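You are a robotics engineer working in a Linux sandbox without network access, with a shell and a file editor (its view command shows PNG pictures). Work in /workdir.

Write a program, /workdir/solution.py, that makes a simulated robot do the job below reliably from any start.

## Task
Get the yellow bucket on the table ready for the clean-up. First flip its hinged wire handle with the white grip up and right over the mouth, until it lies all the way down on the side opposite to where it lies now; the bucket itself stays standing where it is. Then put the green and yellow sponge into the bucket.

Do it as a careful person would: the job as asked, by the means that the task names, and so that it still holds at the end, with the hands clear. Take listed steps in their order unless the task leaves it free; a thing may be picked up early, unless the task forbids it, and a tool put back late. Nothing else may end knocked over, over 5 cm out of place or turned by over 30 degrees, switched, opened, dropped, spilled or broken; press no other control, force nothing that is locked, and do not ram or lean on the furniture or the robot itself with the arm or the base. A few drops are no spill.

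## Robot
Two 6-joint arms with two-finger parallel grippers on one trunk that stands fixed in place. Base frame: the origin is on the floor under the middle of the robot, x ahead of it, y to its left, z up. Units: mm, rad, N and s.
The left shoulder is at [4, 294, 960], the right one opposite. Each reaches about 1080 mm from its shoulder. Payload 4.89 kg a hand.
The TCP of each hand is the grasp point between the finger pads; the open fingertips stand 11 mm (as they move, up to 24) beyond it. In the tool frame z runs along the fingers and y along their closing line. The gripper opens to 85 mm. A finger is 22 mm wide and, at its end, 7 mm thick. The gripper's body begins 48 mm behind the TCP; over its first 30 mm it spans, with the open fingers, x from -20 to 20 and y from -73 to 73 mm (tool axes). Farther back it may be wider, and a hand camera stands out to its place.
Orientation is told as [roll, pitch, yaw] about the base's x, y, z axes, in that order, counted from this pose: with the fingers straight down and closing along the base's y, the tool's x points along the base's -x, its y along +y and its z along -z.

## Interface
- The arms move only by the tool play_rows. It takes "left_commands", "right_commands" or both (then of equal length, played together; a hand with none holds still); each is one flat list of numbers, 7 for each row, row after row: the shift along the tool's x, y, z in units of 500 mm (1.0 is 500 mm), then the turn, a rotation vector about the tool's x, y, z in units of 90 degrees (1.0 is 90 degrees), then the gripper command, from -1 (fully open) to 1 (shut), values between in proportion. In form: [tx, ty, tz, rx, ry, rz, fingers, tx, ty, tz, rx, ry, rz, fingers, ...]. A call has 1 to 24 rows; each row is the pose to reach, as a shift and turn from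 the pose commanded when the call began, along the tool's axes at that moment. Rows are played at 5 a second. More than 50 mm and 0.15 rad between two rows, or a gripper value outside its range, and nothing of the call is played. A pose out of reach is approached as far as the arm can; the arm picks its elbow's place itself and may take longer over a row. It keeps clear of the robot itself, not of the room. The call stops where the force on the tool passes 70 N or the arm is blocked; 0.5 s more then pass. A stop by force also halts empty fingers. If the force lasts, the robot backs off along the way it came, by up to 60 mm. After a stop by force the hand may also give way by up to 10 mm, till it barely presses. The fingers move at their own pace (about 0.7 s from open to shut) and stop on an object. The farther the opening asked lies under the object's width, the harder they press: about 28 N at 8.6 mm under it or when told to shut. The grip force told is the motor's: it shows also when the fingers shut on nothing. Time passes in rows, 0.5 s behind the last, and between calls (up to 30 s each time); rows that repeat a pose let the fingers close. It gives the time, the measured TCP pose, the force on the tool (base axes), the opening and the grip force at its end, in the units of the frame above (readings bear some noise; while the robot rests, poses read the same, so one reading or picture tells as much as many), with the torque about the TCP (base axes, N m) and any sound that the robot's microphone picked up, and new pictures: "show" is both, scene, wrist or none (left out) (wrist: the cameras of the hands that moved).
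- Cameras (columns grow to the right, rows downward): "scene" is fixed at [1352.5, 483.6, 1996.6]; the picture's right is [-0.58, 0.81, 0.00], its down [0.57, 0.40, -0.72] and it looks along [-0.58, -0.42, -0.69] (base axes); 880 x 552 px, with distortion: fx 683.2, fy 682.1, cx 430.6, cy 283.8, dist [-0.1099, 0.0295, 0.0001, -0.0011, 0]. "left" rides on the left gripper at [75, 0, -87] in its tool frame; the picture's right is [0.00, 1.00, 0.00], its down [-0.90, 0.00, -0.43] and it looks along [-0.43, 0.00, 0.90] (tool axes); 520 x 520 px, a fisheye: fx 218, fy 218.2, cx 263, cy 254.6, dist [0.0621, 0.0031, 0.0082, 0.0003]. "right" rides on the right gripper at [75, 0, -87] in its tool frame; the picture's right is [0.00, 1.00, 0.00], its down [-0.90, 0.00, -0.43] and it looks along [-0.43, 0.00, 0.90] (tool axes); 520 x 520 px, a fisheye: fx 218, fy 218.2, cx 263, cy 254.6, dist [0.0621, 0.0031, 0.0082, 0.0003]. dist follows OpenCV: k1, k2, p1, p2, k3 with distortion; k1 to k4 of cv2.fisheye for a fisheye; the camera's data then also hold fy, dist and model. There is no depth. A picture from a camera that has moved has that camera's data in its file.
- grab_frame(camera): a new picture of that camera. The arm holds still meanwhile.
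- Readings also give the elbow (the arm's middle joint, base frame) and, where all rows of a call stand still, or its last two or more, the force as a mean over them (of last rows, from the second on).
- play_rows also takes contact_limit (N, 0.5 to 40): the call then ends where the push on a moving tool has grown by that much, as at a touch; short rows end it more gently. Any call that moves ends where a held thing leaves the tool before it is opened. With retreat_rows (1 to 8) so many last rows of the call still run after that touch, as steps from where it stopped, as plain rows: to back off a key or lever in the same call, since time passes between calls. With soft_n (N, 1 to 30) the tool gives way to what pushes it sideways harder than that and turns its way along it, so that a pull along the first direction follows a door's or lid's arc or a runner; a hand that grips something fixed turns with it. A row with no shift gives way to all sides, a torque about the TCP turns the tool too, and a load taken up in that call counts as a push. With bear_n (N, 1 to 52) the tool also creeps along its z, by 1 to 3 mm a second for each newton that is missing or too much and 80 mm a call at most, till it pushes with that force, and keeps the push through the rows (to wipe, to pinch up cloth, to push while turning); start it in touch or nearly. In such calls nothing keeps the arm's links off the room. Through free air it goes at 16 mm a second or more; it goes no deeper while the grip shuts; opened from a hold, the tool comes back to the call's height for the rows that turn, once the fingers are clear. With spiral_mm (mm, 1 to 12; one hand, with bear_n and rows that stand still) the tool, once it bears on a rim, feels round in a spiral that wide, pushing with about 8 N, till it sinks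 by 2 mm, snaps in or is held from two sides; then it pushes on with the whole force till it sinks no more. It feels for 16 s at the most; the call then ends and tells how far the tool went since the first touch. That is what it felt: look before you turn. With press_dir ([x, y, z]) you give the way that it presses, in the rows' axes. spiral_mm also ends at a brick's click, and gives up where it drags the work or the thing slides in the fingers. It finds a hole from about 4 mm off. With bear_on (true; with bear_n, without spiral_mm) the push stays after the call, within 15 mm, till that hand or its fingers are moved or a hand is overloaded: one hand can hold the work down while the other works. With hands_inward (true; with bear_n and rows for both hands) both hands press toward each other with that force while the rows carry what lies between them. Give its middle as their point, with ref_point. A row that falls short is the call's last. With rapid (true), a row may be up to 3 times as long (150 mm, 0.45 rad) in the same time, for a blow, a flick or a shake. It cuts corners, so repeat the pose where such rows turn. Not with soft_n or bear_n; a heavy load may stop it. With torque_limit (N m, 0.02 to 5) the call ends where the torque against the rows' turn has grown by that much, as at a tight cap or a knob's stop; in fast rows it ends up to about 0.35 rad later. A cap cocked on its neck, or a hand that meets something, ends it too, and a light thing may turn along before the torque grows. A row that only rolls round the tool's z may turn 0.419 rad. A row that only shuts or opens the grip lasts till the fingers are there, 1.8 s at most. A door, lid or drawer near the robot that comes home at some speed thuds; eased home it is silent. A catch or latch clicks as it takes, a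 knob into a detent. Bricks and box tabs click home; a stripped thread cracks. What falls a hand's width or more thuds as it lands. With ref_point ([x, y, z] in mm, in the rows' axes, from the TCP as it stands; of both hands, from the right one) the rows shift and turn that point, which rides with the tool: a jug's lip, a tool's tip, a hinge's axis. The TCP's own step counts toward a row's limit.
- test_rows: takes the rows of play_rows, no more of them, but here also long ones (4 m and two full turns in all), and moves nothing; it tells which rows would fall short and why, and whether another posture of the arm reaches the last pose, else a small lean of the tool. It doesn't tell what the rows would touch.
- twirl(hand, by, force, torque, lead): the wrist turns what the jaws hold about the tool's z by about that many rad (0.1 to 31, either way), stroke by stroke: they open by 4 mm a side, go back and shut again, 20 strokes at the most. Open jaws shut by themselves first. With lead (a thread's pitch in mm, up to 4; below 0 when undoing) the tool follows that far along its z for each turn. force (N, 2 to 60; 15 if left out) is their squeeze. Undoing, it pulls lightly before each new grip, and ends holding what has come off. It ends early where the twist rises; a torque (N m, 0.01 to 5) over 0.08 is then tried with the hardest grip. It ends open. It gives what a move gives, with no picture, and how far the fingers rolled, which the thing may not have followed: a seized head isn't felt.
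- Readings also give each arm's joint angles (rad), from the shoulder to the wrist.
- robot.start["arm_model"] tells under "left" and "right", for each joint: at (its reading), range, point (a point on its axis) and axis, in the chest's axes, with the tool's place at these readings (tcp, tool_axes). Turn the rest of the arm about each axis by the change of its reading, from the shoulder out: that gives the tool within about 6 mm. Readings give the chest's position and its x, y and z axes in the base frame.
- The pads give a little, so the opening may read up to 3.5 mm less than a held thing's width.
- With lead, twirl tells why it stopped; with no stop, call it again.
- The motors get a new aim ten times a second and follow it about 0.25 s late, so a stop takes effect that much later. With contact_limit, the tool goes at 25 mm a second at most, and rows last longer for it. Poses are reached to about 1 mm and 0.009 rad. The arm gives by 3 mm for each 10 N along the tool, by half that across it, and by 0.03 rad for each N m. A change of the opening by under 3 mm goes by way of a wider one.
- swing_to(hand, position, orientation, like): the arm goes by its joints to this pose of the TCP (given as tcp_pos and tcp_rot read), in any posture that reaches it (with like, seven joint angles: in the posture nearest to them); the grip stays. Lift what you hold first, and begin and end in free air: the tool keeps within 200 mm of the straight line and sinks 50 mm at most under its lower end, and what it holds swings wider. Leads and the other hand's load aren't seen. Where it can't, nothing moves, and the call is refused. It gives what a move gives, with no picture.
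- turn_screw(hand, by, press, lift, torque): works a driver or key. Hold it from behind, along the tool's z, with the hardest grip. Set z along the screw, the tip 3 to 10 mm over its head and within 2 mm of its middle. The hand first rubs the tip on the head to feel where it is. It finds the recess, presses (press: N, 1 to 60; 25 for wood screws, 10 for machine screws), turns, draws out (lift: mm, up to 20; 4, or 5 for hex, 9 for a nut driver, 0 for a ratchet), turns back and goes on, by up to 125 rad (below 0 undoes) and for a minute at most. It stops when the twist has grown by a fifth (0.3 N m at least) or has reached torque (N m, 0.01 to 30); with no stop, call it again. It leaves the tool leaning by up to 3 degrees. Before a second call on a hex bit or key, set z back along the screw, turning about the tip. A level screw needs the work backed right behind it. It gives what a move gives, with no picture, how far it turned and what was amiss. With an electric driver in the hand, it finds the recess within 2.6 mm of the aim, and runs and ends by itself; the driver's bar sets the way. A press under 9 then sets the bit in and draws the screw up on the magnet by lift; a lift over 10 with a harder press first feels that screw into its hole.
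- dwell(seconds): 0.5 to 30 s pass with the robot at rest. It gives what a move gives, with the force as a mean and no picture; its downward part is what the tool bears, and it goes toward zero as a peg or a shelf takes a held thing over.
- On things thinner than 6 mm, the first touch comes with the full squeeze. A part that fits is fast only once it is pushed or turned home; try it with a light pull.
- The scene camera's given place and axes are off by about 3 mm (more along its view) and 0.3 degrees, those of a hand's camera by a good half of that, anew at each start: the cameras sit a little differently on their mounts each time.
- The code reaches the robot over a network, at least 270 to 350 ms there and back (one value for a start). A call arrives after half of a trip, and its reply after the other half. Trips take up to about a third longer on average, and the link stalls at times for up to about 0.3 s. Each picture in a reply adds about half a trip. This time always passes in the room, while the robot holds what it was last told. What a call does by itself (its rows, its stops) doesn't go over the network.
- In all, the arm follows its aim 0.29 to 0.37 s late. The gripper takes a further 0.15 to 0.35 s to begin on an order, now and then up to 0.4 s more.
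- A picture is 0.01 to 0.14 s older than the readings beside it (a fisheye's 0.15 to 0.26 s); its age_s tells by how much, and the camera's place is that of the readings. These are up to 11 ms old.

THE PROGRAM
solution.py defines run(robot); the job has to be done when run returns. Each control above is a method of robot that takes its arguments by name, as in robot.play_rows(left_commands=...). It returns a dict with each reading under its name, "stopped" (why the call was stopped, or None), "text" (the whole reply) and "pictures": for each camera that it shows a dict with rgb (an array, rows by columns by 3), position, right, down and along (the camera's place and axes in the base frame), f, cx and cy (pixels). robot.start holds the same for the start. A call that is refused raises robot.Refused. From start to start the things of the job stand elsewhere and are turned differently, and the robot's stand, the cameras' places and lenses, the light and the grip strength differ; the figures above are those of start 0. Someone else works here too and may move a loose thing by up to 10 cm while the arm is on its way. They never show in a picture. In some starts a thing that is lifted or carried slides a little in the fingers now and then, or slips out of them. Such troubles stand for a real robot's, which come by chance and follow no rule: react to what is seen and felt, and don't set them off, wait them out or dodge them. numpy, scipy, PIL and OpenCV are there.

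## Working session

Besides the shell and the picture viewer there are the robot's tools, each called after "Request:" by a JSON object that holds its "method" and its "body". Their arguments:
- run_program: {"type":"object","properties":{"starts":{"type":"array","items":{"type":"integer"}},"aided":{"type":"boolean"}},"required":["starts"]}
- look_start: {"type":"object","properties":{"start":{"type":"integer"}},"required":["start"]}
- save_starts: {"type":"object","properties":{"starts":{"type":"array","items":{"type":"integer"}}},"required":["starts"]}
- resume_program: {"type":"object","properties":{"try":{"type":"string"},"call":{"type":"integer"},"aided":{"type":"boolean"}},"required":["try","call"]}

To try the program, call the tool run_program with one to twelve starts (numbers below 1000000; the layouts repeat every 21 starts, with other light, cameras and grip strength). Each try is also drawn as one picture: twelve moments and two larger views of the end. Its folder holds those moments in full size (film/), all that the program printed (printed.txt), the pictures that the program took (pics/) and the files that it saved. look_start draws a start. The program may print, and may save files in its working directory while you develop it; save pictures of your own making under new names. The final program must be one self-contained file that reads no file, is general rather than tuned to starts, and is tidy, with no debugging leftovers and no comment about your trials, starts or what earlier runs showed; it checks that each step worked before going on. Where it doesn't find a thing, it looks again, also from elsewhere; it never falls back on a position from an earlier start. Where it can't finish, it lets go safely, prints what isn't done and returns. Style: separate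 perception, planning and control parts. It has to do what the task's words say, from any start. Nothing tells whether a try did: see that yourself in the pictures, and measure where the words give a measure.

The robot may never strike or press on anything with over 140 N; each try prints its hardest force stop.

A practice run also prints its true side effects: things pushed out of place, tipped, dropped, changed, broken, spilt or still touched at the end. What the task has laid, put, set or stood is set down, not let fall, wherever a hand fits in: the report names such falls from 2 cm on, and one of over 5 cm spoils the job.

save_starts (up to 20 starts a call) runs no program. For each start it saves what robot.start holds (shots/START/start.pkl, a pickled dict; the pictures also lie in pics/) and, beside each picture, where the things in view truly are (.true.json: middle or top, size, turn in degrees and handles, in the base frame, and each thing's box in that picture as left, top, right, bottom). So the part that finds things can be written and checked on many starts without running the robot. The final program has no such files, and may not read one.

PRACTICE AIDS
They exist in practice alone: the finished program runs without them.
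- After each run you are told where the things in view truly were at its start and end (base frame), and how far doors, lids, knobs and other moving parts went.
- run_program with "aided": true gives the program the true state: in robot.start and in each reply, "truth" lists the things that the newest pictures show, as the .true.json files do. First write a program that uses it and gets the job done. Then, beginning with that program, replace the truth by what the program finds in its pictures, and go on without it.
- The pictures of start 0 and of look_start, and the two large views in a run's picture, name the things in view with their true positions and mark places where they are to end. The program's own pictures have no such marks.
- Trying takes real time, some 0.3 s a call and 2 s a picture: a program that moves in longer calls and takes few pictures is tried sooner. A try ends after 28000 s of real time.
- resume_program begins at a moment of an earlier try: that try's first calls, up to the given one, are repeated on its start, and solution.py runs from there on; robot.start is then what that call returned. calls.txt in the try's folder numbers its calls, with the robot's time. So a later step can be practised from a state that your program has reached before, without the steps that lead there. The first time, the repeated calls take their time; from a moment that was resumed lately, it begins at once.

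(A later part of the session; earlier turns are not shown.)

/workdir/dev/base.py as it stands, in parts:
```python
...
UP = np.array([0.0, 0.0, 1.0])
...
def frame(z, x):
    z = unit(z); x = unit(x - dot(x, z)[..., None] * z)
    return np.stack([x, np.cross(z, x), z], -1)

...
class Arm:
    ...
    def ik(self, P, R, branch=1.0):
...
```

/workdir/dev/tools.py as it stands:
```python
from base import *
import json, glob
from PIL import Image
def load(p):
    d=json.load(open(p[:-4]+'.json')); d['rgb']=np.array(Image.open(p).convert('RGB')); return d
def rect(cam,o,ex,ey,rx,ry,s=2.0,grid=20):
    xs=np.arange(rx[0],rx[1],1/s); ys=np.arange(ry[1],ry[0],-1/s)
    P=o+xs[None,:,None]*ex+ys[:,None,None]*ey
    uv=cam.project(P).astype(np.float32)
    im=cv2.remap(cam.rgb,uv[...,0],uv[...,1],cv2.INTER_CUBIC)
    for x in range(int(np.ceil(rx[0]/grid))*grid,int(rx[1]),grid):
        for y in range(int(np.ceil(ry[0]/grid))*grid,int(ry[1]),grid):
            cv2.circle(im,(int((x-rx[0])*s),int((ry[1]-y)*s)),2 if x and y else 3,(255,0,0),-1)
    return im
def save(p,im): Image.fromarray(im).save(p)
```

View /tmp/z.png

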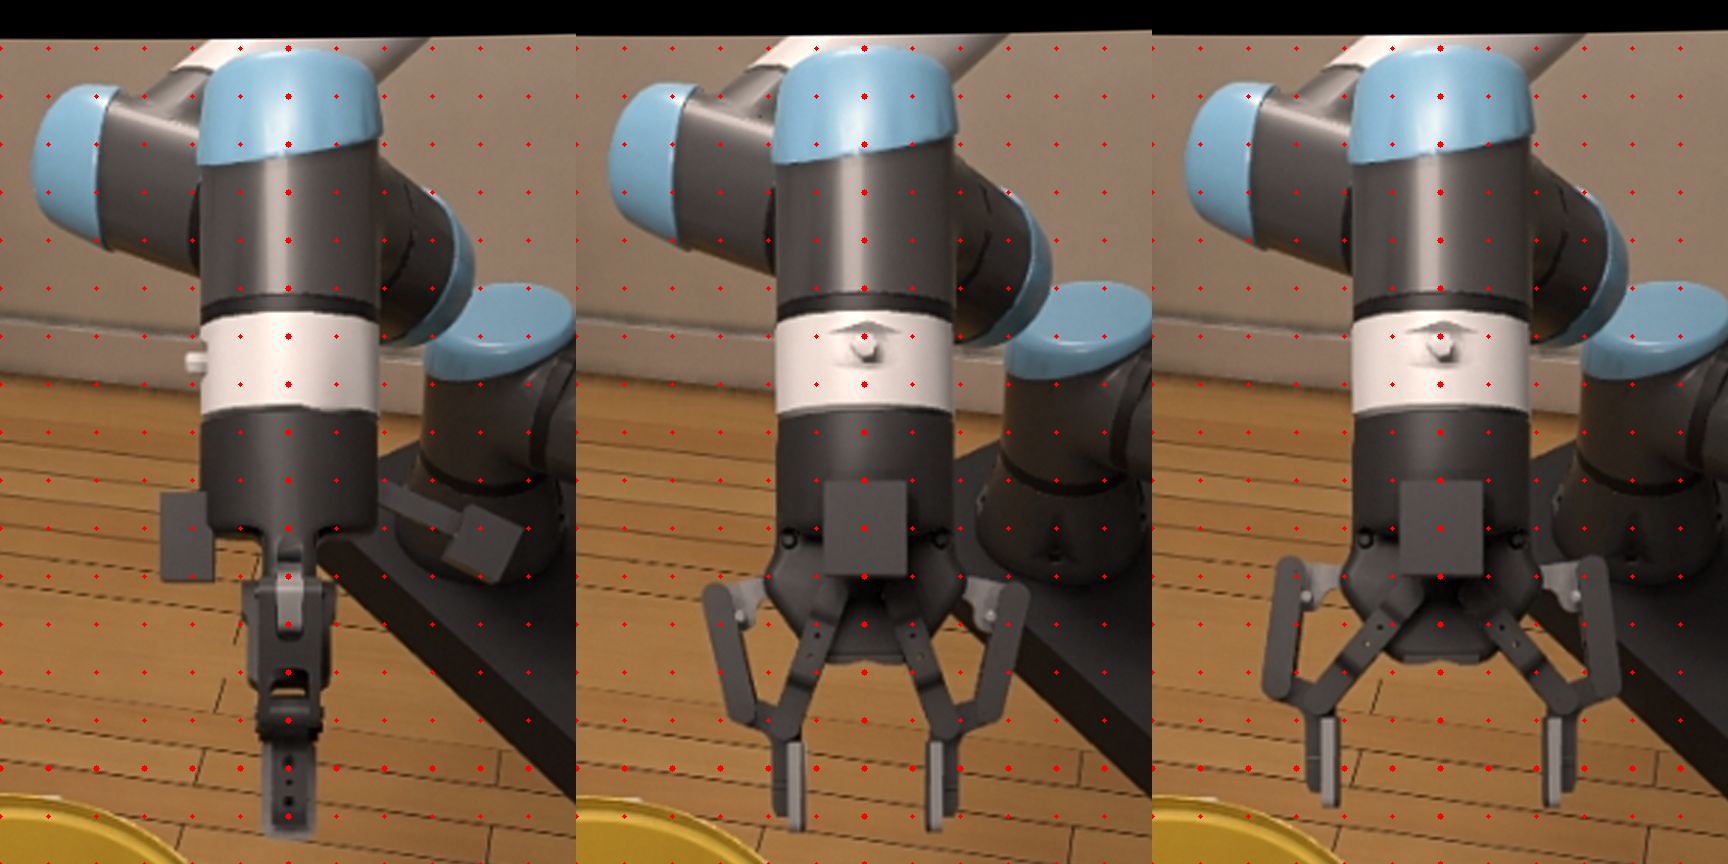

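View /tmp/z2.png

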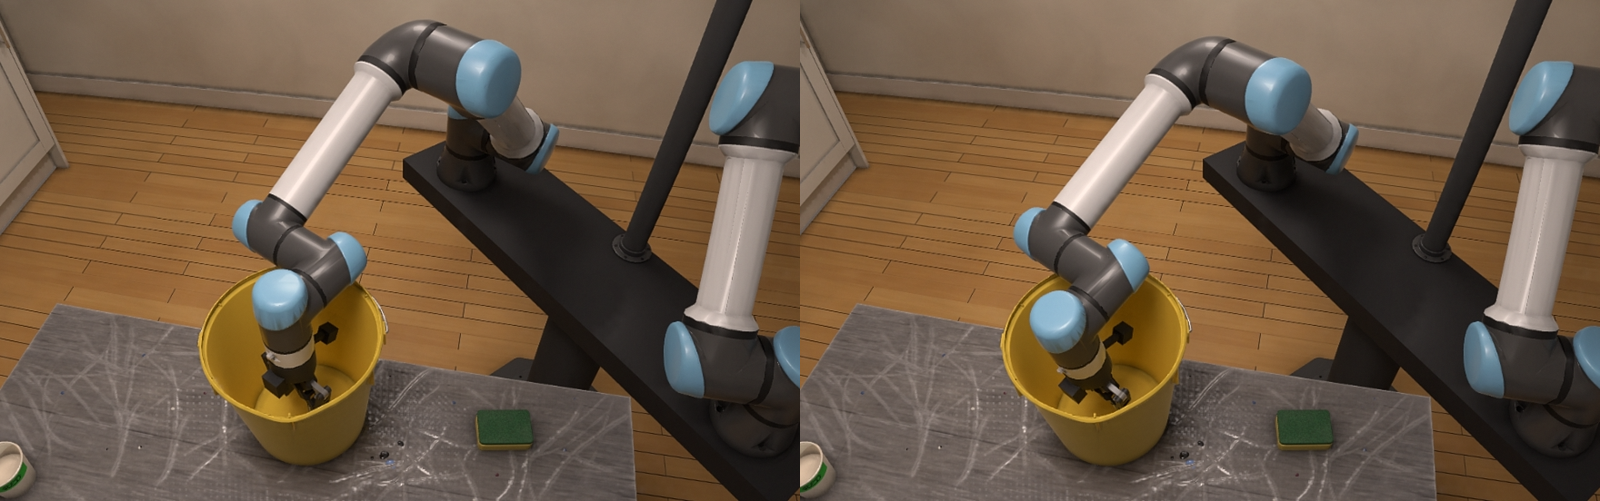

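```bash
cd /workdir/dev && cat > feas.py <<'E'
from tools import *
import itertools
from scipy.ndimage import minimum_filter, maximum_filter
def layouts():
    for s in range(21):
        d={x['name']:x for x in json.load(open(f'/workdir/shots/{s}/pics/000_scene.true.json'))['things']}
        piv=np.array(d['bucket handle']['pivot']); a=np.radians(d['bucket']['yaw']-90)
        yield s,piv,np.array([np.cos(a),np.sin(a),0]),d
def best(piv,s,psis,phis,chis):
    res=[]
    G=np.radians(np.array(list(itertools.product(psis,phis,chis)),float)); shape=(len(psis),len(phis),len(chis))
    for side in('right','left'):
      A=Arm(side)
      for end in(1,-1):
        ea=end*np.cross(UP,s); V=None
        for th in np.radians(np.linspace(93,-93,13)):
            r=np.sin(th)*s+np.cos(th)*UP; tau=-np.cos(th)*s+np.sin(th)*UP
            rot=Rotation.from_rotvec(G[:,1:2]*ea)*Rotation.from_rotvec(G[:,2:3]*r)*Rotation.from_rotvec(G[:,0:1]*np.cross(r,ea))
            R=rot.as_matrix()@frame(ea,r)
            P=piv+r*151-ea*33-R[:,:,2]*11
            q,sl=A.ik(P,R)
            m=np.minimum(sl,np.minimum(2.5-q[:,4],q[:,4]-0.25)*200)
            m=np.minimum(m,np.minimum(4.7-q[:,3],q[:,3]+1.1)*200)
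            m=np.minimum(m,(R[:,2,2]*-1+0.1)*300)
            m=m.reshape(shape)
            V=m if V is None else np.minimum(m,maximum_filter(V,3,mode='nearest'))
        res.append((V.max().round(),side[0],end))
    return max(res)
if __name__=='__main__':
  for n,piv,s,d in layouts():
    ps=range(0,91,15)
    print(n,piv[:2],np.degrees(np.arctan2(s[1],s[0])).round(),*['%4d%s%+d'%best(piv,s,ps,ph,ch) for ph,ch in(([0],[0]),(range(-30,31,15),[0]),(range(-45,46,15),[0]),([0],[-15,0,15]),(range(-30,31,15),[-15,0,15]),(range(-45,46,15),range(-30,31,15)))],sep='  ')
E
python3 feas.py
```

```text
0  [ 838. -136.]  -46.0    30r+1    30r+1    50r+1    73r+1    99r+1   149r+1
1  [ 902. -121.]  58.0    30l-1    65l-1    82l-1   100l-1   106l-1   107l-1
2  [ 876. -128.]  76.0    27r-1    27r-1    27r-1    46l-1    63r-1   129r-1
3  [864. -68.]  51.0    30l-1    65l-1    82l-1   106l-1   126l-1   143l-1
4  [839. -56.]  -120.0    30l+1    65l+1    82l+1   108l+1   132l+1   170l+1
5  [ 809. -143.]  67.0    30l-1    55l-1    66l-1    99l-1   106l-1   140l-1
6  [711. -68.]  -120.0    30l+1    65l+1    82l+1   106l+1   115l+1   188l+1
7  [ 904. -273.]  -43.0    23r+1    23r+1    23r+1    38r+1    61r+1   127r+1
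8  [ 860. -193.]  73.0    29r-1    29r-1    29r-1    34r-1    65r-1   132r-1
9  [ 931. -134.]  41.0    -6l-1    -6l-1    -6l-1    20l-1    31l-1    42l-1
10  [ 893. -113.]  37.0    17l-1    17l-1    17l-1    45l-1    58l-1    75l-1
11  [ 991. -157.]  -81.0    30r+1    65r+1    82r+1   106r+1   111r+1   126r+1
12  [752.  37.]  136.0    30r-1    52r-1    75r-1   100r-1   106r-1   174r-1
13  [ 845. -135.]  96.0    30r-1    49r-1    60r-1    99r-1   106r-1   164r-1
14  [ 938. -221.]  -135.0   -23l+1   -23l+1   -23l+1    -2l+1     5l+1    15r+1
15  [1025. -240.]  -56.0     8r+1     8r+1     8r+1    39r+1    52r+1    73r+1
16  [ 910. -113.]  -124.0    30l+1    65l+1    82l+1    99l+1   104l+1   104l+1
17  [850.  28.]  -132.0    30l+1    50l+1    62l+1    99l+1   106l+1   170l+1
18  [909. -33.]  -41.0    30r+1    30r+1    39r+1    82r+1    95r+1   116r+1
19  [829. -33.]  154.0    23r-1    23r-1    23r-1    38r-1    61r-1   127r-1
20  [905. -96.]  161.0   -68r-1   -43r-1   -24r-1     7r-1    17r-1    54r-1
```

```bash
cd /workdir/dev && cat > p0_head.py <<'E'
"""Flip the yellow bucket's handle to its other side, then put the sponge into the bucket.

Parts: shapes of the things, perception, planning, control, and the job that joins them.
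Lengths are in mm and angles in rad, in the robot's base frame unless a name says otherwise.
"""
import itertools
from dataclasses import dataclass, replace

import cv2
import numpy as np
from scipy.ndimage import gaussian_filter1d, map_coordinates
from scipy.optimize import least_squares
from scipy.spatial.transform import Rotation

UP = np.array([0.0, 0.0, 1.0])
SIDES = ("left", "right")


class Trouble(Exception):
    """A step cannot be finished."""


# ----------------------------------------------------------------------------- geometry

def dot(a, b):
    return np.einsum("...i,...i->...", a, b)


def norm(v):
    return np.sqrt(dot(v, v))


def unit(v):
    return v / norm(v)[..., None]


def wrap(angle):
    return (angle + np.pi) % (2 * np.pi) - np.pi


def level(angle):
    """The horizontal unit vector with this bearing."""
    return np.stack([np.cos(angle), np.sin(angle), np.zeros_like(angle)], -1)


def bearing(v):
    return np.arctan2(v[..., 1], v[..., 0])


def frame(z, x):
    """The rotation matrix with this z axis whose x axis is as near as can be to x."""
    z, x = np.broadcast_arrays(unit(z), x)
    x = unit(x - dot(x, z)[..., None] * z)
    return np.stack([x, np.cross(z, x), z], -1)


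def carry(position, axes, points):
    """Points (..., n, 3) given in a frame, in the base frame."""
    return position[..., None, :] + points @ np.swapaxes(axes, -1, -2)


def segment_distance(points, a, b):
    span = b - a
    share = np.clip(dot(points - a, span) / dot(span, span), 0, 1)
    return norm(points - a - share[..., None] * span)


def grid(*values):
    """All combinations of the values, as one flat array for each of them."""
    return [v.ravel() for v in np.meshgrid(*values, indexing="ij")]


E
cat > p1_shapes.py <<'E'
# ----------------------------------------------------------------------------- shapes

RIM_RADIUS, SPOUT_BULGE, SPOUT_SPREAD = 134.5, 8.5, np.radians(12.0)
BUCKET_HEIGHT, BUCKET_DEPTH, FLOOR_RADIUS = 265.0, 260.0, 101.0
HINGE_DROP, HANDLE_RADIUS, HANDLE_STOP = 20.0, 146.5, np.radians(93.0)
GRIP_HALF, GRIP_RADIUS = 44.0, 10.0
SPONGE_SIZE = np.array([92.0, 62.0, 32.0])
MAX_GAP, PAD_HALF, PAD_THICKNESS = 85.0, 11.0, 7.0
CAMERA_PLACE, CAMERA_TILT = np.array([75.0, 0.0, -87.0]), np.arcsin(0.43)


@dataclass(frozen=True)
class Bucket:
    """An upright bucket. The handle's angle counts from upright, positive away from the spout."""
    top: np.ndarray
    spout: float

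    # The wall's section: strokes from (radius, height over the rim) to another, and half their width.
    SECTION = (((0, -263), (102, -263), 3), ((103, -262), (125, -15), 2),
               ((127, -55), (129, -10), 4), ((130.5, -9), (130.5, -4), 4))

    @property
    def hinge(self):
        return self.top - HINGE_DROP * UP

    @property
    def table_z(self):
        return self.top[2] - BUCKET_HEIGHT

    @property
    def floor_z(self):
        return self.top[2] - BUCKET_DEPTH

    def bulge(self, direction):
        """How far the spout stands out of the round rim at this bearing."""
        return SPOUT_BULGE * np.exp(-(wrap(direction - self.spout) / SPOUT_SPREAD) ** 2)

    def handle_axes(self, angle, end=1):
        """The handle's frame: x along the hinge (one way or the other), y from the hinge to the grip."""
        angle = np.asarray(angle, float)[..., None]
        out = np.cos(angle) * UP - np.sin(angle) * level(self.spout)
        along = np.broadcast_to(end * level(self.spout - np.pi / 2), out.shape)
        return np.stack([along, out, np.cross(along, out)], -1)

    def distance(self, points):
        """Distance of points from the bucket's wall and floor, inside or outside."""
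        d = points - self.top
        direction, height = bearing(d), d[..., 2]
        lugs = 7.0 * np.exp(-(np.cos(direction - self.spout) / 0.15) ** 2)
        radius = np.hypot(d[..., 0], d[..., 1])
        radius = radius - (self.bulge(direction) + lugs) * np.clip(1 + height / 60, 0, 1)
        section = np.stack([radius, height], -1)
        return np.min([segment_distance(section, np.array(a), np.array(b)) - half
                       for a, b, half in self.SECTION], axis=0)

    def handle_distance(self, points, angle):
        return distance_to_handle((points - self.hinge) @ self.handle_axes(angle))


def distance_to_handle(points):
    """Distance from the grip and the wire of points given in the handle's frame."""
    end = np.array([GRIP_HALF - 4, 0.0, 0.0])
    middle = np.array([0.0, HANDLE_RADIUS, 0.0])
    grip = segment_distance(points, middle - end, middle + end) - GRIP_RADIUS
    x, y, z = np.moveaxis(points, -1, 0)
    wire = np.hypot(np.hypot(np.hypot(x, np.maximum(y, 0)) - HANDLE_RADIUS, z), np.minimum(y, 0)) - 3
    return np.minimum(grip, wire)


@dataclass(frozen=True)
class Sponge:
    """The sponge's middle and its axes: along its length, along its width, out of its green face."""
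    middle: np.ndarray
    axes: np.ndarray

    def corners(self):
        signs = np.array(list(itertools.product((-0.5, 0.5), repeat=3)))
        return carry(self.middle, self.axes, signs * SPONGE_SIZE)

    def moved(self, position, axes):
        """This sponge, given in a frame, in the base frame."""
        return Sponge(position + axes @ self.middle, axes @ self.axes)

    def relative_to(self, position, axes):
        return Sponge((self.middle - position) @ axes, axes.T @ self.axes)


def fingertip(gap):
    """How far the fingertips stand beyond the TCP."""
    return 24.0 - 13.0 * (gap / MAX_GAP) ** 2.5


PAD_BALLS = 24


def hand_balls(gap):
    """Balls (x, y, z, radius in the tool's frame) that fill the hand; the pads' come first."""
    tip, pad = fingertip(gap), gap / 2 + PAD_THICKNESS / 2
    pads = [(x, y, tip - back, PAD_THICKNESS / 2)
            for y in (-pad, pad) for x in (-8, 0, 8) for back in (3, 12, 22, 33)]
    links = [(0, s * y, tip - back, radius) for s in (-1, 1) for y, back, radius in (
        (pad + 7, 42, 14), (pad + 18, 46, 13), (pad / 2 + 37, 68, 15), (pad / 4 + 48, 90, 16))]
    body = [(0, -20, -68, 22), (0, 20, -68, 22), (0, 0, -120, 44), (0, 0, -160, 42), (0, 0, -200, 42),
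            (-40, 0, -96, 27), (52, 0, -106, 12), (80, 0, -94, 22)]
    return np.array(pads + links + body, float)


E
cat > p3a_arm.py <<'E'
# ----------------------------------------------------------------------------- planning

class Arm:
    """Closed-form kinematics of one arm; the left one is the mirror image of the right one."""
    FOREARM_RADIUS, WRIST_RADIUS = 64.0, 54.0

    def __init__(self, start, side):
        model = start["arm_model"][side]
        points, axes = np.array(model["point"]), np.array(model["axis"])
        self.side = side
        self.mirror = np.array([1.0, np.sign(axes[0, 2]), 1.0])
        self.base = np.array(start["chest position"]) + points[0]
        self.low, self.high = np.delete(model["range"], 2, axis=0).T
        self.upper = norm(np.cross(points[3] - points[1], axes[1]))
        self.fore = norm(np.cross(points[4] - points[3], axes[1]))
        self.offsets = np.abs((points[[1, 4, 5]] - points[0]) @ axes[1])
        self.wrist = abs((points[6] - points[5]) @ axes[5])
        self.tool = norm(np.cross(model["tcp"] - points[5], axes[5]))

    def solve(self, position, axes):
        """Joint angles for tool poses, and how much reach is left there (below 0: out of reach)."""
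        x, z = axes[..., 0] * self.mirror, axes[..., 2] * self.mirror
        d = (position - self.base) * self.mirror - self.tool * z
        pan = bearing(d) - np.arcsin(np.minimum(self.offsets[2] / np.hypot(d[..., 0], d[..., 1]), 1))
        ahead, across = level(pan), level(pan + np.pi / 2)
        bend = np.arccos(np.clip(dot(z, across), -1, 1))
        pitch = np.arctan2(-dot(z, ahead), -z[..., 2])
        link = np.cos(pitch)[..., None] * ahead - np.sin(pitch)[..., None] * UP
        a, b = dot(d - self.wrist * link, ahead), d[..., 2] - self.wrist * link[..., 2]
        cosine = (a * a + b * b - self.upper ** 2 - self.fore ** 2) / (2 * self.upper * self.fore)
        elbow = np.arccos(np.clip(cosine, -1, 1))
        lift = np.arctan2(a, b) - np.arctan2(self.fore * np.sin(elbow), self.upper + self.fore * np.cos(elbow))
        middle = (self.low[3] + self.high[3]) / 2
        nod = wrap(lift + elbow - pitch - middle) + middle
        roll = np.arctan2(dot(x, np.cross(link, z)), -dot(x, link))
        return np.stack([pan, lift, elbow, nod, bend, roll], -1), self.upper + self.fore - np.hypot(a, b)

    def chain(self, joints):
        """Shoulder, elbow and the three wrist points, then the TCP's position and axes."""
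        pan, lift, elbow, nod, bend, roll = np.moveaxis(np.asarray(joints)[..., None], -2, 0)
        ahead, across = level(pan[..., 0]), level(pan[..., 0] + np.pi / 2)

        def leaning(angle):
            return np.sin(angle) * ahead + np.cos(angle) * UP

        pitch = lift + elbow - nod
        link = leaning(pitch + np.pi / 2)
        z = np.cos(bend) * across - np.sin(bend) * leaning(pitch)
        x = np.sin(roll) * np.cross(link, z) - np.cos(roll) * link
        knee = self.upper * leaning(lift) + self.offsets[1] * across
        first = knee + self.fore * leaning(lift + elbow)
        second = first + (self.offsets[2] - self.offsets[1]) * across
        third = second + self.wrist * link
        points = [self.offsets[0] * across, knee, first, second, third, third + self.tool * z]
        return (*[self.base + p * self.mirror for p in points], frame(z * self.mirror, x * self.mirror))

    def pose(self, joints):
        return self.chain(joints)[-2:]

    def balls(self, joints):
        """Middles and radii of balls that fill the arm from the elbow to the wrist."""
        _, knee, first, second, third, _, axes = self.chain(joints)
        forearm = [knee + (first - knee) * s for s in (0, 0.25, 0.5, 0.7, 0.85, 1)]
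        wrist = [first + (second - first) * s for s in (-0.15, 0.33, 0.67, 1)]
        wrist += [second + (third - second) * s for s in (-0.15, 0.33, 0.67)]
        radii = [self.FOREARM_RADIUS] * len(forearm) + [self.WRIST_RADIUS] * len(wrist) + [46.0, 46.0]
        return np.stack(forearm + wrist + [third, third - 20 * axes[..., 2]], -2), np.array(radii)

    def freedom(self, joints, gap):
        """The room (about mm) left to the joints' ends, to a straight wrist and between hand and forearm."""
        _, knee, first, _, _, position, axes = self.chain(joints)
        ends = np.minimum(joints - self.low, self.high - joints)
        ends = np.minimum(np.delete(ends, 2, axis=-1).min(-1), np.sin(joints[..., 4]) - 0.25)
        hand = hand_balls(gap)[PAD_BALLS:]
        apart = segment_distance(carry(position, axes, hand[:, :3]), knee[..., None, :], first[..., None, :])
        return np.minimum(200 * ends - 10, (apart - hand[:, 3]).min(-1) - self.FOREARM_RADIUS)


E
cat > /tmp/a.py <<'E'
import pickle
exec(''.join(open('/workdir/dev/'+f).read() for f in('p0_head.py','p1_shapes.py','p3a_arm.py')))
st=pickle.load(open('/workdir/shots/6/start.pkl','rb'))
for side in SIDES:
    A=Arm(st,side); print(A.upper,A.fore,A.offsets,A.wrist,A.tool)
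    q=np.delete(st[side+'_joint angles'],2); P,R=A.pose(q); print(P,st[side+'_tcp_pos'],A.solve(P,R)[0]-q)
    q=np.array([.3,.4,1.2,2.5,2.0,-1.]); print(A.solve(*A.pose(q))[0])
for q5 in(1.6,3.0):
  for q7 in (-2.8, -2.3, -1.57, -0.8, 0, 0.8, 1.57, 2.3):
    qs=np.array([[-0.1, 0, 1.3, q5, q6, q7] for q6 in (2.5,2.55,2.6,2.65,2.7,2.75,2.8)])
    print(q5,q7,A.freedom(qs,38.).round())
print(A.freedom(np.array([0.707, 0.759, 0.846, 1.681, 2.709, -2.304]),36.))
E
python3 /tmp/a.py
```

```text
424.97496198003665 391.95434448387533 [137.9953    7.02998 134.02   ] 99.97317999999999 241.9901723437743
[ 374.34289965  102.10053271 1280.20928565] [374.5, 102.3, 1280.1] [ 1.66533454e-16  1.38777878e-16 -4.44089210e-16  0.00000000e+00
  0.00000000e+00  1.11022302e-16]
[ 0.3  0.4  1.2  2.5  2.  -1. ]
425.0592421077406 392.03234429251273 [137.9913    6.98018 133.96838] 99.99788000000001 242.13138351318364
[ 413.16295793 -234.52416944 1279.74466956] [412.3, -234.1, 1280.0] [-2.77555756e-17  2.77555756e-17  0.00000000e+00  2.22044605e-16
  0.00000000e+00 -2.77555756e-17]
[ 0.3  0.4  1.2  2.5  2.  -1. ]
1.6 -2.8 [19. 16. 12.  9.  6.  1. -3.]
1.6 -2.3 [19. 16. 12.  9.  6.  3.  1.]
1.6 -1.57 [19. 16. 12.  9.  6.  3.  1.]
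1.6 -0.8 [-19. -23. -26. -29. -31. -31. -31.]
1.6 0 [  5.  -1.  -7. -13. -19. -25. -31.]
1.6 0.8 [19. 16. 12.  9.  6.  3.  1.]
1.6 1.57 [19. 16. 12.  9.  6.  3.  1.]
1.6 2.3 [  6.   2.  -1.  -5.  -8. -10. -12.]
3.0 -2.8 [19. 16. 12.  9.  6.  1. -3.]
3.0 -2.3 [19. 16. 12.  9.  6.  3.  1.]
3.0 -1.57 [19. 16. 12.  9.  6.  3.  1.]
3.0 -0.8 [-19. -23. -26. -29. -31. -31. -31.]
3.0 0 [  5.  -1.  -7. -13. -19. -25. -31.]
3.0 0.8 [19. 16. 12.  9.  6.  3.  1.]
3.0 1.57 [19. 16. 12.  9.  6.  3.  1.]
3.0 2.3 [  6.   2.  -1.  -5.  -8. -10. -12.]
5.492418814404871
```

```bash
cd /workdir/dev && python3 - <<'E'
s=open('p3a_arm.py').read()
s=s.replace("    FOREARM_RADIUS, WRIST_RADIUS = 64.0, 54.0\n","""    FOREARM_RADIUS, WRIST_RADIUS = 64.0, 54.0
    BEND_RANGE = (0.25, 2.57)  # between a straight wrist and the fingers meeting the forearm
""")
s=s.replace("""        self.low, self.high = np.delete(model["range"], 2, axis=0).T
""","""        self.low, self.high = np.delete(model["range"], 2, axis=0).T
        self.low[4], self.high[4] = self.BEND_RANGE
""")
a=s.index("    def freedom")
s=s[:a]+'''    def freedom(self, joints):
        """The room (about mm) left to the joints' ends and between the hand's camera and the forearm."""
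        _, knee, first, _, _, position, axes = self.chain(joints)
        ends = np.delete(np.minimum(joints - self.low, self.high - joints), 2, axis=-1).min(-1)
        camera = segment_distance(position + axes @ CAMERA_PLACE, knee, first)
        return np.minimum(200 * ends - 8, camera - 75)


'''
open('p3a_arm.py','w').write(s)
E
cat > p3b_flip.py <<'E'
def shortfall(value, least, enough):
    """A cost that is endless under `least` and fades from 1 to nothing at `enough`."""
    return np.where(value < least, np.inf, np.clip((enough - value) / (enough - least), 0, 1) ** 2)


def hand_cost(position, axes, gap, bucket):
    """How badly the hand at these poses crowds the bucket."""
    hand = hand_balls(gap)
    room = bucket.distance(carry(position, axes, hand[:, :3])) - hand[:, 3]
    return shortfall(room[..., :PAD_BALLS].min(-1), 3, 8) + shortfall(room[..., PAD_BALLS:].min(-1), 6, 20)


def arm_cost(arm, position, axes, bucket):
    """Joint angles for tool poses, and how badly they strain the reach or crowd bucket and table."""
    joints, reach = arm.solve(position, axes)
    middles, radii = arm.balls(joints)
    to_bucket = (bucket.distance(middles) - radii).min(-1)
    to_table = (middles[..., 2] - radii).min(-1) - bucket.table_z
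    return joints, (2 * shortfall(reach, 5, 50) + shortfall(arm.freedom(joints), 0, 30)
                    + shortfall(to_bucket, 8, 40) + shortfall(to_table, 60, 130))


@dataclass
class Flip:
    """Tool poses with gaps: from the standoff into the fork's place, along the arc, and out again."""
    arm: Arm
    enter: list
    arc: list
    leave: list
    cost: float


class Fork:
    """The hand as a loose fork round one end of the grip.

    The lower finger carries the handle. As nothing is clamped, the grip may slide on the pad
    and the bucket is not dragged. A stance is the fork's turn against the handle: inward
    (from along the grip to straight at it), roll (about the grip) and skew (about the radius).
    """
    STANDOFF = 55.0
    REACH_IN, FROM_MIDDLE, PLAY = 140.0, 33.0, 8.0
    CROWN = np.radians(32.0)  # within this of upright, either finger may have to bear the handle
    STANCES = np.radians([np.arange(-12, 97, 12), np.arange(-54, 55, 12), np.arange(-54, 55, 12)])

    def __init__(self, end, face):
        self.end, self.face = end, face

    @staticmethod
    def gap(angle):
        return float(np.interp(abs(angle), np.radians([35, 75]), [46, 76]))

    def on_handle(self, angle, stances):
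        """The TCP's position and axes in the handle's frame."""
        inward, roll, skew = np.moveaxis(stances, -1, 0)
        turn = Rotation.from_euler("XYZ", np.stack([roll, skew, -inward], -1)).as_matrix()
        forward, sideways, closing = np.moveaxis(turn, -1, 0)
        gap = self.gap(angle)
        near_rim = np.interp(abs(angle), np.radians([35, 65]), [0, 1])
        places = []
        for finger in (-1, 1):
            outward = finger * closing
            x = -self.FROM_MIDDLE + 9 * (1 - near_rim) + 0 * inward
            y = (self.REACH_IN - 11 * (1 - near_rim) + PAD_HALF * (abs(forward[..., 1]) + abs(sideways[..., 1]))
                 + np.maximum(-PAD_THICKNESS * outward[..., 1], 0))
            along_grip = np.minimum(outward[..., 0] * (x + 42), outward[..., 0] * (x + 22))
            z = (GRIP_RADIUS + self.PLAY - along_grip - outward[..., 1] * (y - HANDLE_RADIUS)) / outward[..., 2]
            places.append(np.stack([x, y, z], -1) - gap / 2 * outward - (fingertip(gap) - PAD_HALF) * forward)
        share = np.interp(self.end * angle, np.radians([-60, 60]), [0, 1])
        return (1 - share) * places[0] + share * places[1], frame(forward, self.face * sideways)

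    def pose(self, bucket, angle, stances, back=0.0):
        position, axes = self.on_handle(angle, stances)
        handle = bucket.handle_axes(angle, self.end)
        return bucket.hinge + (position - back * axes[..., 2]) @ handle.T, handle @ axes

    def cost(self, bucket, angle, stances, back=0.0):
        """How badly stances fit the handle and the bucket, whichever arm takes them."""
        position, axes = self.on_handle(angle, stances)
        hand = hand_balls(self.gap(angle))
        room = distance_to_handle(carry(position - back * axes[..., 2], axes, hand[:, :3])) - hand[:, 3]
        slant = abs(stances[..., 1:])
        both_bear = (abs(angle) > self.CROWN) | (slant.max(-1) < np.radians(31))
        return (shortfall(room.min(-1), 0, 5) + np.where(both_bear, 0.5 * dot(slant, slant), np.inf)
                + hand_cost(*self.pose(bucket, angle, stances, back), self.gap(angle), bucket))


def cheapest_tracks(costs, joints, shape):
    """Dynamic programming through stages of a grid, stepping to neighbours only.

    Gives for each stage the least cost of ending at each cell, and the cell before it.
    """
    cells = np.stack(np.unravel_index(np.arange(np.prod(shape)), shape), -1)
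    steps = np.array(list(itertools.product((-1, 0, 1), repeat=len(shape))))
    near = np.ravel_multi_index(np.moveaxis(cells[:, None] + steps, -1, 0), shape, mode="clip")
    totals, before = [costs[0]], [None]
    for stage in range(1, len(costs)):
        move = joints[stage][:, None] - joints[stage - 1][near]
        through = totals[-1][near] + np.where(abs(move).max(-1) < 0.7, dot(move, move), np.inf)
        totals.append(through.min(1) + costs[stage])
        before.append(near[np.arange(len(near)), through.argmin(1)])
    return totals, before


def plan_flips(arms, bucket, start, goal, forks=None):
    """Ways to lead the handle from one angle to another, best first.

    A way that has to leave the handle to swing the last of its path costs more than any whole one.
    """
    angles = np.linspace(start, goal, max(2, int(round(abs(goal - start) / np.radians(12.4))) + 1))
    stances = np.stack(grid(*Fork.STANCES), -1)
    past_crown = [i for i, a in enumerate(angles) if i and a * np.sign(goal) > Fork.CROWN]
    flips = []
    for fork in forks or [Fork(end, face) for end in (-1, 1) for face in (-1, 1)]:
        fits = [fork.cost(bucket, a, stances) for a in angles]
        for arm in arms:
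            joints, strains = zip(*[arm_cost(arm, *fork.pose(bucket, a, stances), bucket) for a in angles])

            def passage(angle):
                return sum(fork.cost(bucket, angle, stances, back) / 2
                           + arm_cost(arm, *fork.pose(bucket, angle, stances, back), bucket)[1] / 2
                           for back in (0.3 * fork.STANDOFF, fork.STANDOFF))

            costs = np.array(fits) + np.array(strains)
            costs[0] = 2 * costs[0] + passage(start)
            totals, before = cheapest_tracks(costs, joints, [len(s) for s in Fork.STANCES])
            for last in reversed(past_crown):
                if not np.isfinite(totals[last].min()):
                    continue
                total = totals[last] + costs[last] + passage(angles[last])
                if np.isfinite(total.min()):
                    track = [int(total.argmin())]
                    for stage in range(last, 0, -1):
                        track.insert(0, before[stage][track[0]])
                    cost = total.min() + 1000 * abs(goal - angles[last])
                    flips.append(trace_flip(arm, fork, bucket, angles[:last + 1], stances[track], cost))
                    break
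    return sorted(flips, key=lambda flip: flip.cost)


def trace_flip(arm, fork, bucket, angles, stances, cost):
    """The poses of a flip, at three to a stage."""
    def waypoint(angle, stance, back=0.0):
        return (*fork.pose(bucket, angle, stance, back), fork.gap(angle))

    stages = np.arange(len(angles))
    fine = np.linspace(0, stages[-1], 3 * stages[-1] + 1)
    arc = [waypoint(np.interp(s, stages, angles), np.array([np.interp(s, stages, c) for c in stances.T]))
           for s in fine]
    backs = np.linspace(fork.STANDOFF, 0, 6)
    return Flip(arm, [waypoint(angles[0], stances[0], b) for b in backs], arc[1:],
                [waypoint(angles[-1], stances[-1], b) for b in backs[-2::-1]], cost), fork, stances


E
sed -i 's/backs\[-2::-1\]\], cost), fork, stances/backs[-2::-1]], cost)/' p3b_flip.py
cat > t_flip.py <<'E'
import pickle,time,sys
exec(''.join(open('/workdir/dev/'+f).read() for f in('p0_head.py','p1_shapes.py','p3a_arm.py','p3b_flip.py')))
import json
st=pickle.load(open('/workdir/shots/6/start.pkl','rb'))
arms=[Arm(st,s) for s in SIDES]
_t=trace_flip
def trace_flip(*a):
    f=_t(*a); f.st=np.degrees(a[4]).round().astype(int); f.fork=a[1]; return f
for s in map(int,sys.argv[1:]) if sys.argv[1:] else range(21):
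    d={x['name']:x for x in json.load(open(f'/workdir/shots/{s}/pics/000_scene.true.json'))['things']}
    b=Bucket(np.array(d['bucket handle']['pivot'])+[0,0,20.],np.radians(d['bucket']['yaw']+90))
    t=time.time(); F=plan_flips(arms,b,HANDLE_STOP,-HANDLE_STOP); t=time.time()-t
    if not F: print(s,'none'); continue
    f=F[0]; W=f.enter+f.arc+f.leave
    P=np.array([w[0] for w in W]); R=np.array([w[1] for w in W]); q,re=f.arm.solve(P,R)
    cl=[(b.distance(carry(p,r,hand_balls(g)[:,:3]))-hand_balls(g)[:,3]).min() for p,r,g in W]
    print(s,'%.1fs'%t,[round(x.cost) for x in F[:3]],f.arm.side[0],f.fork.end,f.fork.face,'reach %.0f free %.0f clear %.1f dq %.2f'%(re.min(),f.arm.freedom(q).min(),min(cl),abs(np.diff(q,axis=0)).max()),*f.st[[0,len(f.st)//2,-1]])
E
python3 t_flip.py
```

```text
0 6.1s [2, 2] r 1 -1 reach 134 free 25 clear 7.2 dq 0.10 [ 24 -18 -18] [24 -6 -6] [24 18  6]
1 5.7s [1, 7] l -1 -1 reach 58 free 40 clear 7.2 dq 0.09 [24 18  6] [24  6  6] [ 24 -18  -6]
2 6.0s [4, 4, 6] l -1 -1 reach 36 free 69 clear 6.0 dq 0.12 [24 18  6] [24  6 -6] [-12  18 -18]
3 6.3s [1, 3] l -1 -1 reach 93 free 42 clear 7.2 dq 0.09 [24 18  6] [24  6  6] [ 24 -18  -6]
4 7.4s [1, 3, 14] l 1 -1 reach 141 free 43 clear 7.1 dq 0.09 [ 24 -18  -6] [24 -6 -6] [24 18  6]
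5 6.3s [2, 4, 4] l -1 -1 reach 64 free 46 clear 6.1 dq 0.11 [24 18  6] [24  6  6] [ 12   6 -18]
6 6.8s [1, 2, 5] l 1 -1 reach 206 free 26 clear 7.1 dq 0.09 [ 24 -18  -6] [24 -6 -6] [24 18  6]
7 7.0s [2, 3] r 1 -1 reach 48 free 20 clear 7.2 dq 0.11 [ 24 -18 -18] [24 -6 -6] [24 18  6]
8 7.5s [4, 5, 8] r -1 -1 reach 82 free 34 clear 7.2 dq 0.13 [ 0 -6 42] [24  6  6] [ 24 -18  -6]
9 7.8s [9, 22] l -1 -1 reach 7 free 95 clear 7.2 dq 0.14 [-12 -18  18] [24 -6  6] [ 24 -18  -6]
10 7.1s [3] l -1 -1 reach 34 free 107 clear 7.2 dq 0.11 [-12 -18  18] [24 -6 -6] [ 24 -18  -6]
11 7.4s [1, 5] r 1 -1 reach 61 free 32 clear 7.2 dq 0.09 [ 24 -18  -6] [24  6  6] [24 18  6]
12 8.1s [1, 2, 223] r -1 -1 reach 180 free 21 clear 7.2 dq 0.09 [24 18  6] [24 -6 -6] [ 24  -6 -18]
13 7.5s [2, 3, 443] r -1 -1 reach 161 free 43 clear 7.2 dq 0.12 [12 -6 18] [24 -6 -6] [ 24 -18  -6]
14 7.5s [443, 658] r 1 -1 reach 16 free 29 clear 10.4 dq 0.14 [ 24 -18  -6] [24  6  6] [12 30 42]
15 7.3s [4] r 1 -1 reach 29 free 108 clear 7.2 dq 0.11 [-12  18 -18] [24  6  6] [24 18  6]
16 9.6s [1, 11, 232] l 1 -1 reach 59 free 46 clear 7.2 dq 0.09 [ 24 -18  -6] [24  6  6] [24 18  6]
17 8.3s [1, 2, 875] l 1 -1 reach 114 free 20 clear 7.2 dq 0.09 [ 24 -18  -6] [24  6  6] [24  6 18]
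18 7.5s [2, 5] r 1 -1 reach 38 free 31 clear 7.2 dq 0.10 [ 24 -18 -18] [24 -6 -6] [24 18  6]
19 8.0s [2, 3] r -1 -1 reach 69 free 30 clear 6.6 dq 0.16 [24 18  6] [24 -6 -6] [  0   6 -30]
20 7.5s [9, 228] r -1 -1 reach 13 free 38 clear 6.1 dq 0.17 [24 18  6] [24 -6 -6] [-12   6 -18]
```

```bash
cd /workdir/dev && cat > /tmp/a.py <<'E'
import pickle,time,sys,json
exec(''.join(open('/workdir/dev/'+f).read() for f in('p0_head.py','p1_shapes.py','p3a_arm.py','p3b_flip.py')))
st=pickle.load(open('/workdir/shots/6/start.pkl','rb'))
arms=[Arm(st,s) for s in SIDES]
d={x['name']:x for x in json.load(open(f'/workdir/shots/14/pics/000_scene.true.json'))['things']}
b=Bucket(np.array(d['bucket handle']['pivot'])+[0,0,20.],np.radians(d['bucket']['yaw']+90))
S=np.stack(grid(*np.radians([np.arange(-48,97,6),np.arange(-66,67,6),np.arange(-66,67,6)])),-1)
for fm in (33,42):
 Fork.FROM_MIDDLE=fm
 for th in (-93,-80):
  a=np.radians(th)
  for end in(1,-1):
    for face in(1,-1):
        f=Fork(end,face); c=f.cost(b,a,S); ok=np.isfinite(c); s=S[ok]
        for A in arms:
            q,re=A.solve(*f.pose(b,a,s)); fr=A.freedom(q); m,r=A.balls(q); tb=(b.distance(m)-r).min(-1)
            sc=np.minimum(np.minimum(re,fr+5),tb); i=sc.argmax()
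            if sc[i]>-20: print(fm,th,end,face,A.side,np.degrees(s[i]).round(),'reach %.0f free %.0f tb %.0f'%(re[i],fr[i],tb[i]),q[i].round(2))
E
python3 /tmp/a.py
```

```text
Traceback (most recent call last):
  File "/tmp/a.py", line 7, in <module>
    S=np.stack(grid(*np.radians([np.arange(-48,97,6),np.arange(-66,67,6),np.arange(-66,67,6)])),-1)
                     ~~~~~~~~~~^^^^^^^^^^^^^^^^^^^^^^^^^^^^^^^^^^^^^^^^^^^^^^^^^^^^^^^^^^^^^^^
ValueError: setting an array element with a sequence. The requested array has an inhomogeneous shape after 1 dimensions. The detected shape was (3,) + inhomogeneous part.
```

```bash
cd /workdir/dev && sed -i 's/grid(\*np.radians(\[\(.*\)\])),-1)/grid(*map(np.radians,[\1])),-1)/' /tmp/a.py && python3 /tmp/a.py
```

```text
33 -93 1 1 left [-18. -48.  -6.] reach -8 free 66 tb 114 [ 0.29  1.59  0.    2.97  1.36 -0.73]
33 -93 1 -1 left [-18. -48.  -6.] reach -8 free 66 tb 114 [0.29 1.59 0.   2.97 1.36 2.41]
33 -80 1 1 left [24. 54.  0.] reach -11 free 10 tb 136 [ 0.25  1.47  0.    2.56  0.9  -2.97]
33 -80 1 1 right [-6. 12. 42.] reach 7 free 90 tb 5 [0.29 1.26 0.25 2.36 2.08 2.54]
33 -80 1 -1 left [12. 48.  6.] reach -5 free 80 tb 117 [0.28 1.52 0.   2.82 1.06 0.44]
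33 -80 1 -1 right [-6. 12. 42.] reach 7 free 47 tb 5 [ 0.29  1.26  0.25  2.36  2.08 -0.6 ]
42 -93 1 1 left [-24. -66.  -6.] reach 6 free 91 tb 116 [ 0.28  1.46  0.23  2.9   1.33 -0.48]
42 -93 1 1 right [-24. -12.  36.] reach -16 free 76 tb -3 [0.32 1.39 0.   2.12 2.15 2.11]
42 -93 1 -1 left [-24. -66.  -6.] reach 6 free 70 tb 116 [0.28 1.46 0.23 2.9  1.33 2.66]
42 -93 1 -1 right [-6. 12. 36.] reach -11 free 23 tb -14 [ 0.34  1.41  0.    2.16  2.27 -0.7 ]
42 -80 1 1 left [18. 54.  6.] reach 5 free 31 tb 123 [ 0.28  1.38  0.23  2.8   1.05 -2.86]
42 -80 1 1 right [12. 36. 48.] reach 18 free 34 tb 22 [0.27 1.15 0.42 2.36 1.96 2.84]
42 -80 1 -1 left [18. 54.  6.] reach 5 free 107 tb 123 [0.28 1.38 0.23 2.8  1.05 0.28]
42 -80 1 -1 right [12. 36. 48.] reach 18 free 71 tb 22 [ 0.27  1.15  0.42  2.36  1.96 -0.3 ]
```

```bash
cd /workdir/dev && python3 - <<'E'
s=open('p3b_flip.py').read()
s=s.replace("140.0, 33.0, 8.0","140.0, 38.0, 8.0").replace("x = -self.FROM_MIDDLE + 9 * (1 - near_rim) + 0 * inward","x = np.full_like(inward, -self.FROM_MIDDLE + 12 * (1 - near_rim))")
s=s.replace("outward[..., 0] * (x + 42), outward[..., 0] * (x + 22))","outward[..., 0] * (x + GRIP_HALF - 2), -outward[..., 0] * PAD_HALF)")
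s=s.replace("STANCES = np.radians([np.arange(-12, 97, 12), np.arange(-54, 55, 12), np.arange(-54, 55, 12)])","STANCES = [np.radians(np.arange(*r)) for r in ((-12, 85, 12), (-48, 49, 12), (-48, 49, 12))]")
s=s.replace("(slant.max(-1) < np.radians(31))","(slant.max(-1) < np.radians(37))")
open('p3b_flip.py','w').write(s)
E
python3 t_flip.py
```

```text
0 5.8s [2, 2] r 1 -1 reach 131 free 25 clear 8.7 dq 0.09 [ 24 -12 -24] [24  0  0] [24  0 12]
1 5.8s [1, 6] l -1 -1 reach 64 free 45 clear 9.0 dq 0.09 [24 12 12] [24  0  0] [ 24 -12 -12]
2 4.7s [3, 4, 5] l -1 -1 reach 40 free 60 clear 7.5 dq 0.14 [24  0 12] [ 24   0 -12] [-12  24 -12]
3 4.3s [1, 4] l -1 -1 reach 96 free 44 clear 8.7 dq 0.10 [24 12 12] [24  0  0] [ 24   0 -12]
4 4.5s [1, 3, 221] l 1 -1 reach 145 free 42 clear 9.0 dq 0.09 [ 24 -12 -12] [24  0  0] [24 12 12]
5 4.5s [1, 3, 4] l -1 -1 reach 75 free 49 clear 7.7 dq 0.10 [24 12 12] [24  0  0] [ 12   0 -12]
6 5.9s [1, 2, 5] l 1 -1 reach 207 free 27 clear 9.0 dq 0.09 [ 24 -12 -12] [24  0  0] [24 12 12]
7 4.2s [2, 4] r 1 -1 reach 61 free 23 clear 8.5 dq 0.11 [ 12   0 -24] [ 12   0 -12] [24  0 12]
8 5.0s [3, 6, 6] r -1 -1 reach 48 free 23 clear 7.4 dq 0.11 [12  0 48] [24  0  0] [ 24 -12 -12]
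9 5.7s [8] l -1 -1 reach 11 free 92 clear 8.7 dq 0.16 [-12 -24  12] [24  0 12] [ 24   0 -12]
10 5.5s [2, 227] l -1 -1 reach 38 free 103 clear 8.7 dq 0.15 [-12 -12  24] [24  0 12] [ 24   0 -12]
11 5.2s [1, 4] r 1 -1 reach 65 free 31 clear 9.0 dq 0.09 [ 24 -12 -12] [24  0  0] [24 12 12]
12 5.3s [1, 2, 11] r -1 -1 reach 198 free 32 clear 9.3 dq 0.08 [24  0 12] [24  0  0] [ 24 -24 -12]
13 4.9s [1, 2, 440] r -1 -1 reach 172 free 46 clear 9.0 dq 0.11 [12  0 12] [24  0  0] [ 24 -12 -12]
14 5.7s [441, 655] r 1 -1 reach 14 free 26 clear 10.9 dq 0.13 [ 24   0 -12] [24  0 12] [ 0 12 36]
15 6.0s [3] r 1 -1 reach 33 free 102 clear 8.7 dq 0.15 [-12  12 -24] [ 12   0 -12] [24  0 12]
16 5.2s [1, 11, 439] l 1 -1 reach 62 free 53 clear 9.0 dq 0.09 [ 24   0 -12] [24  0  0] [24 12 12]
17 5.3s [1, 2, 872] l 1 -1 reach 132 free 30 clear 9.3 dq 0.09 [ 24   0 -12] [24  0  0] [24 24 12]
18 4.5s [1, 4] r 1 -1 reach 44 free 22 clear 8.7 dq 0.10 [ 24 -24 -12] [24  0  0] [24  0 12]
19 4.4s [2, 4] r -1 -1 reach 56 free 23 clear 8.5 dq 0.11 [24  0 12] [ 12   0 -12] [ 12   0 -24]
20 4.7s [7, 226] r -1 -1 reach 22 free 25 clear 7.3 dq 0.15 [24  0 12] [ 12   0 -12] [-12   0 -24]
```

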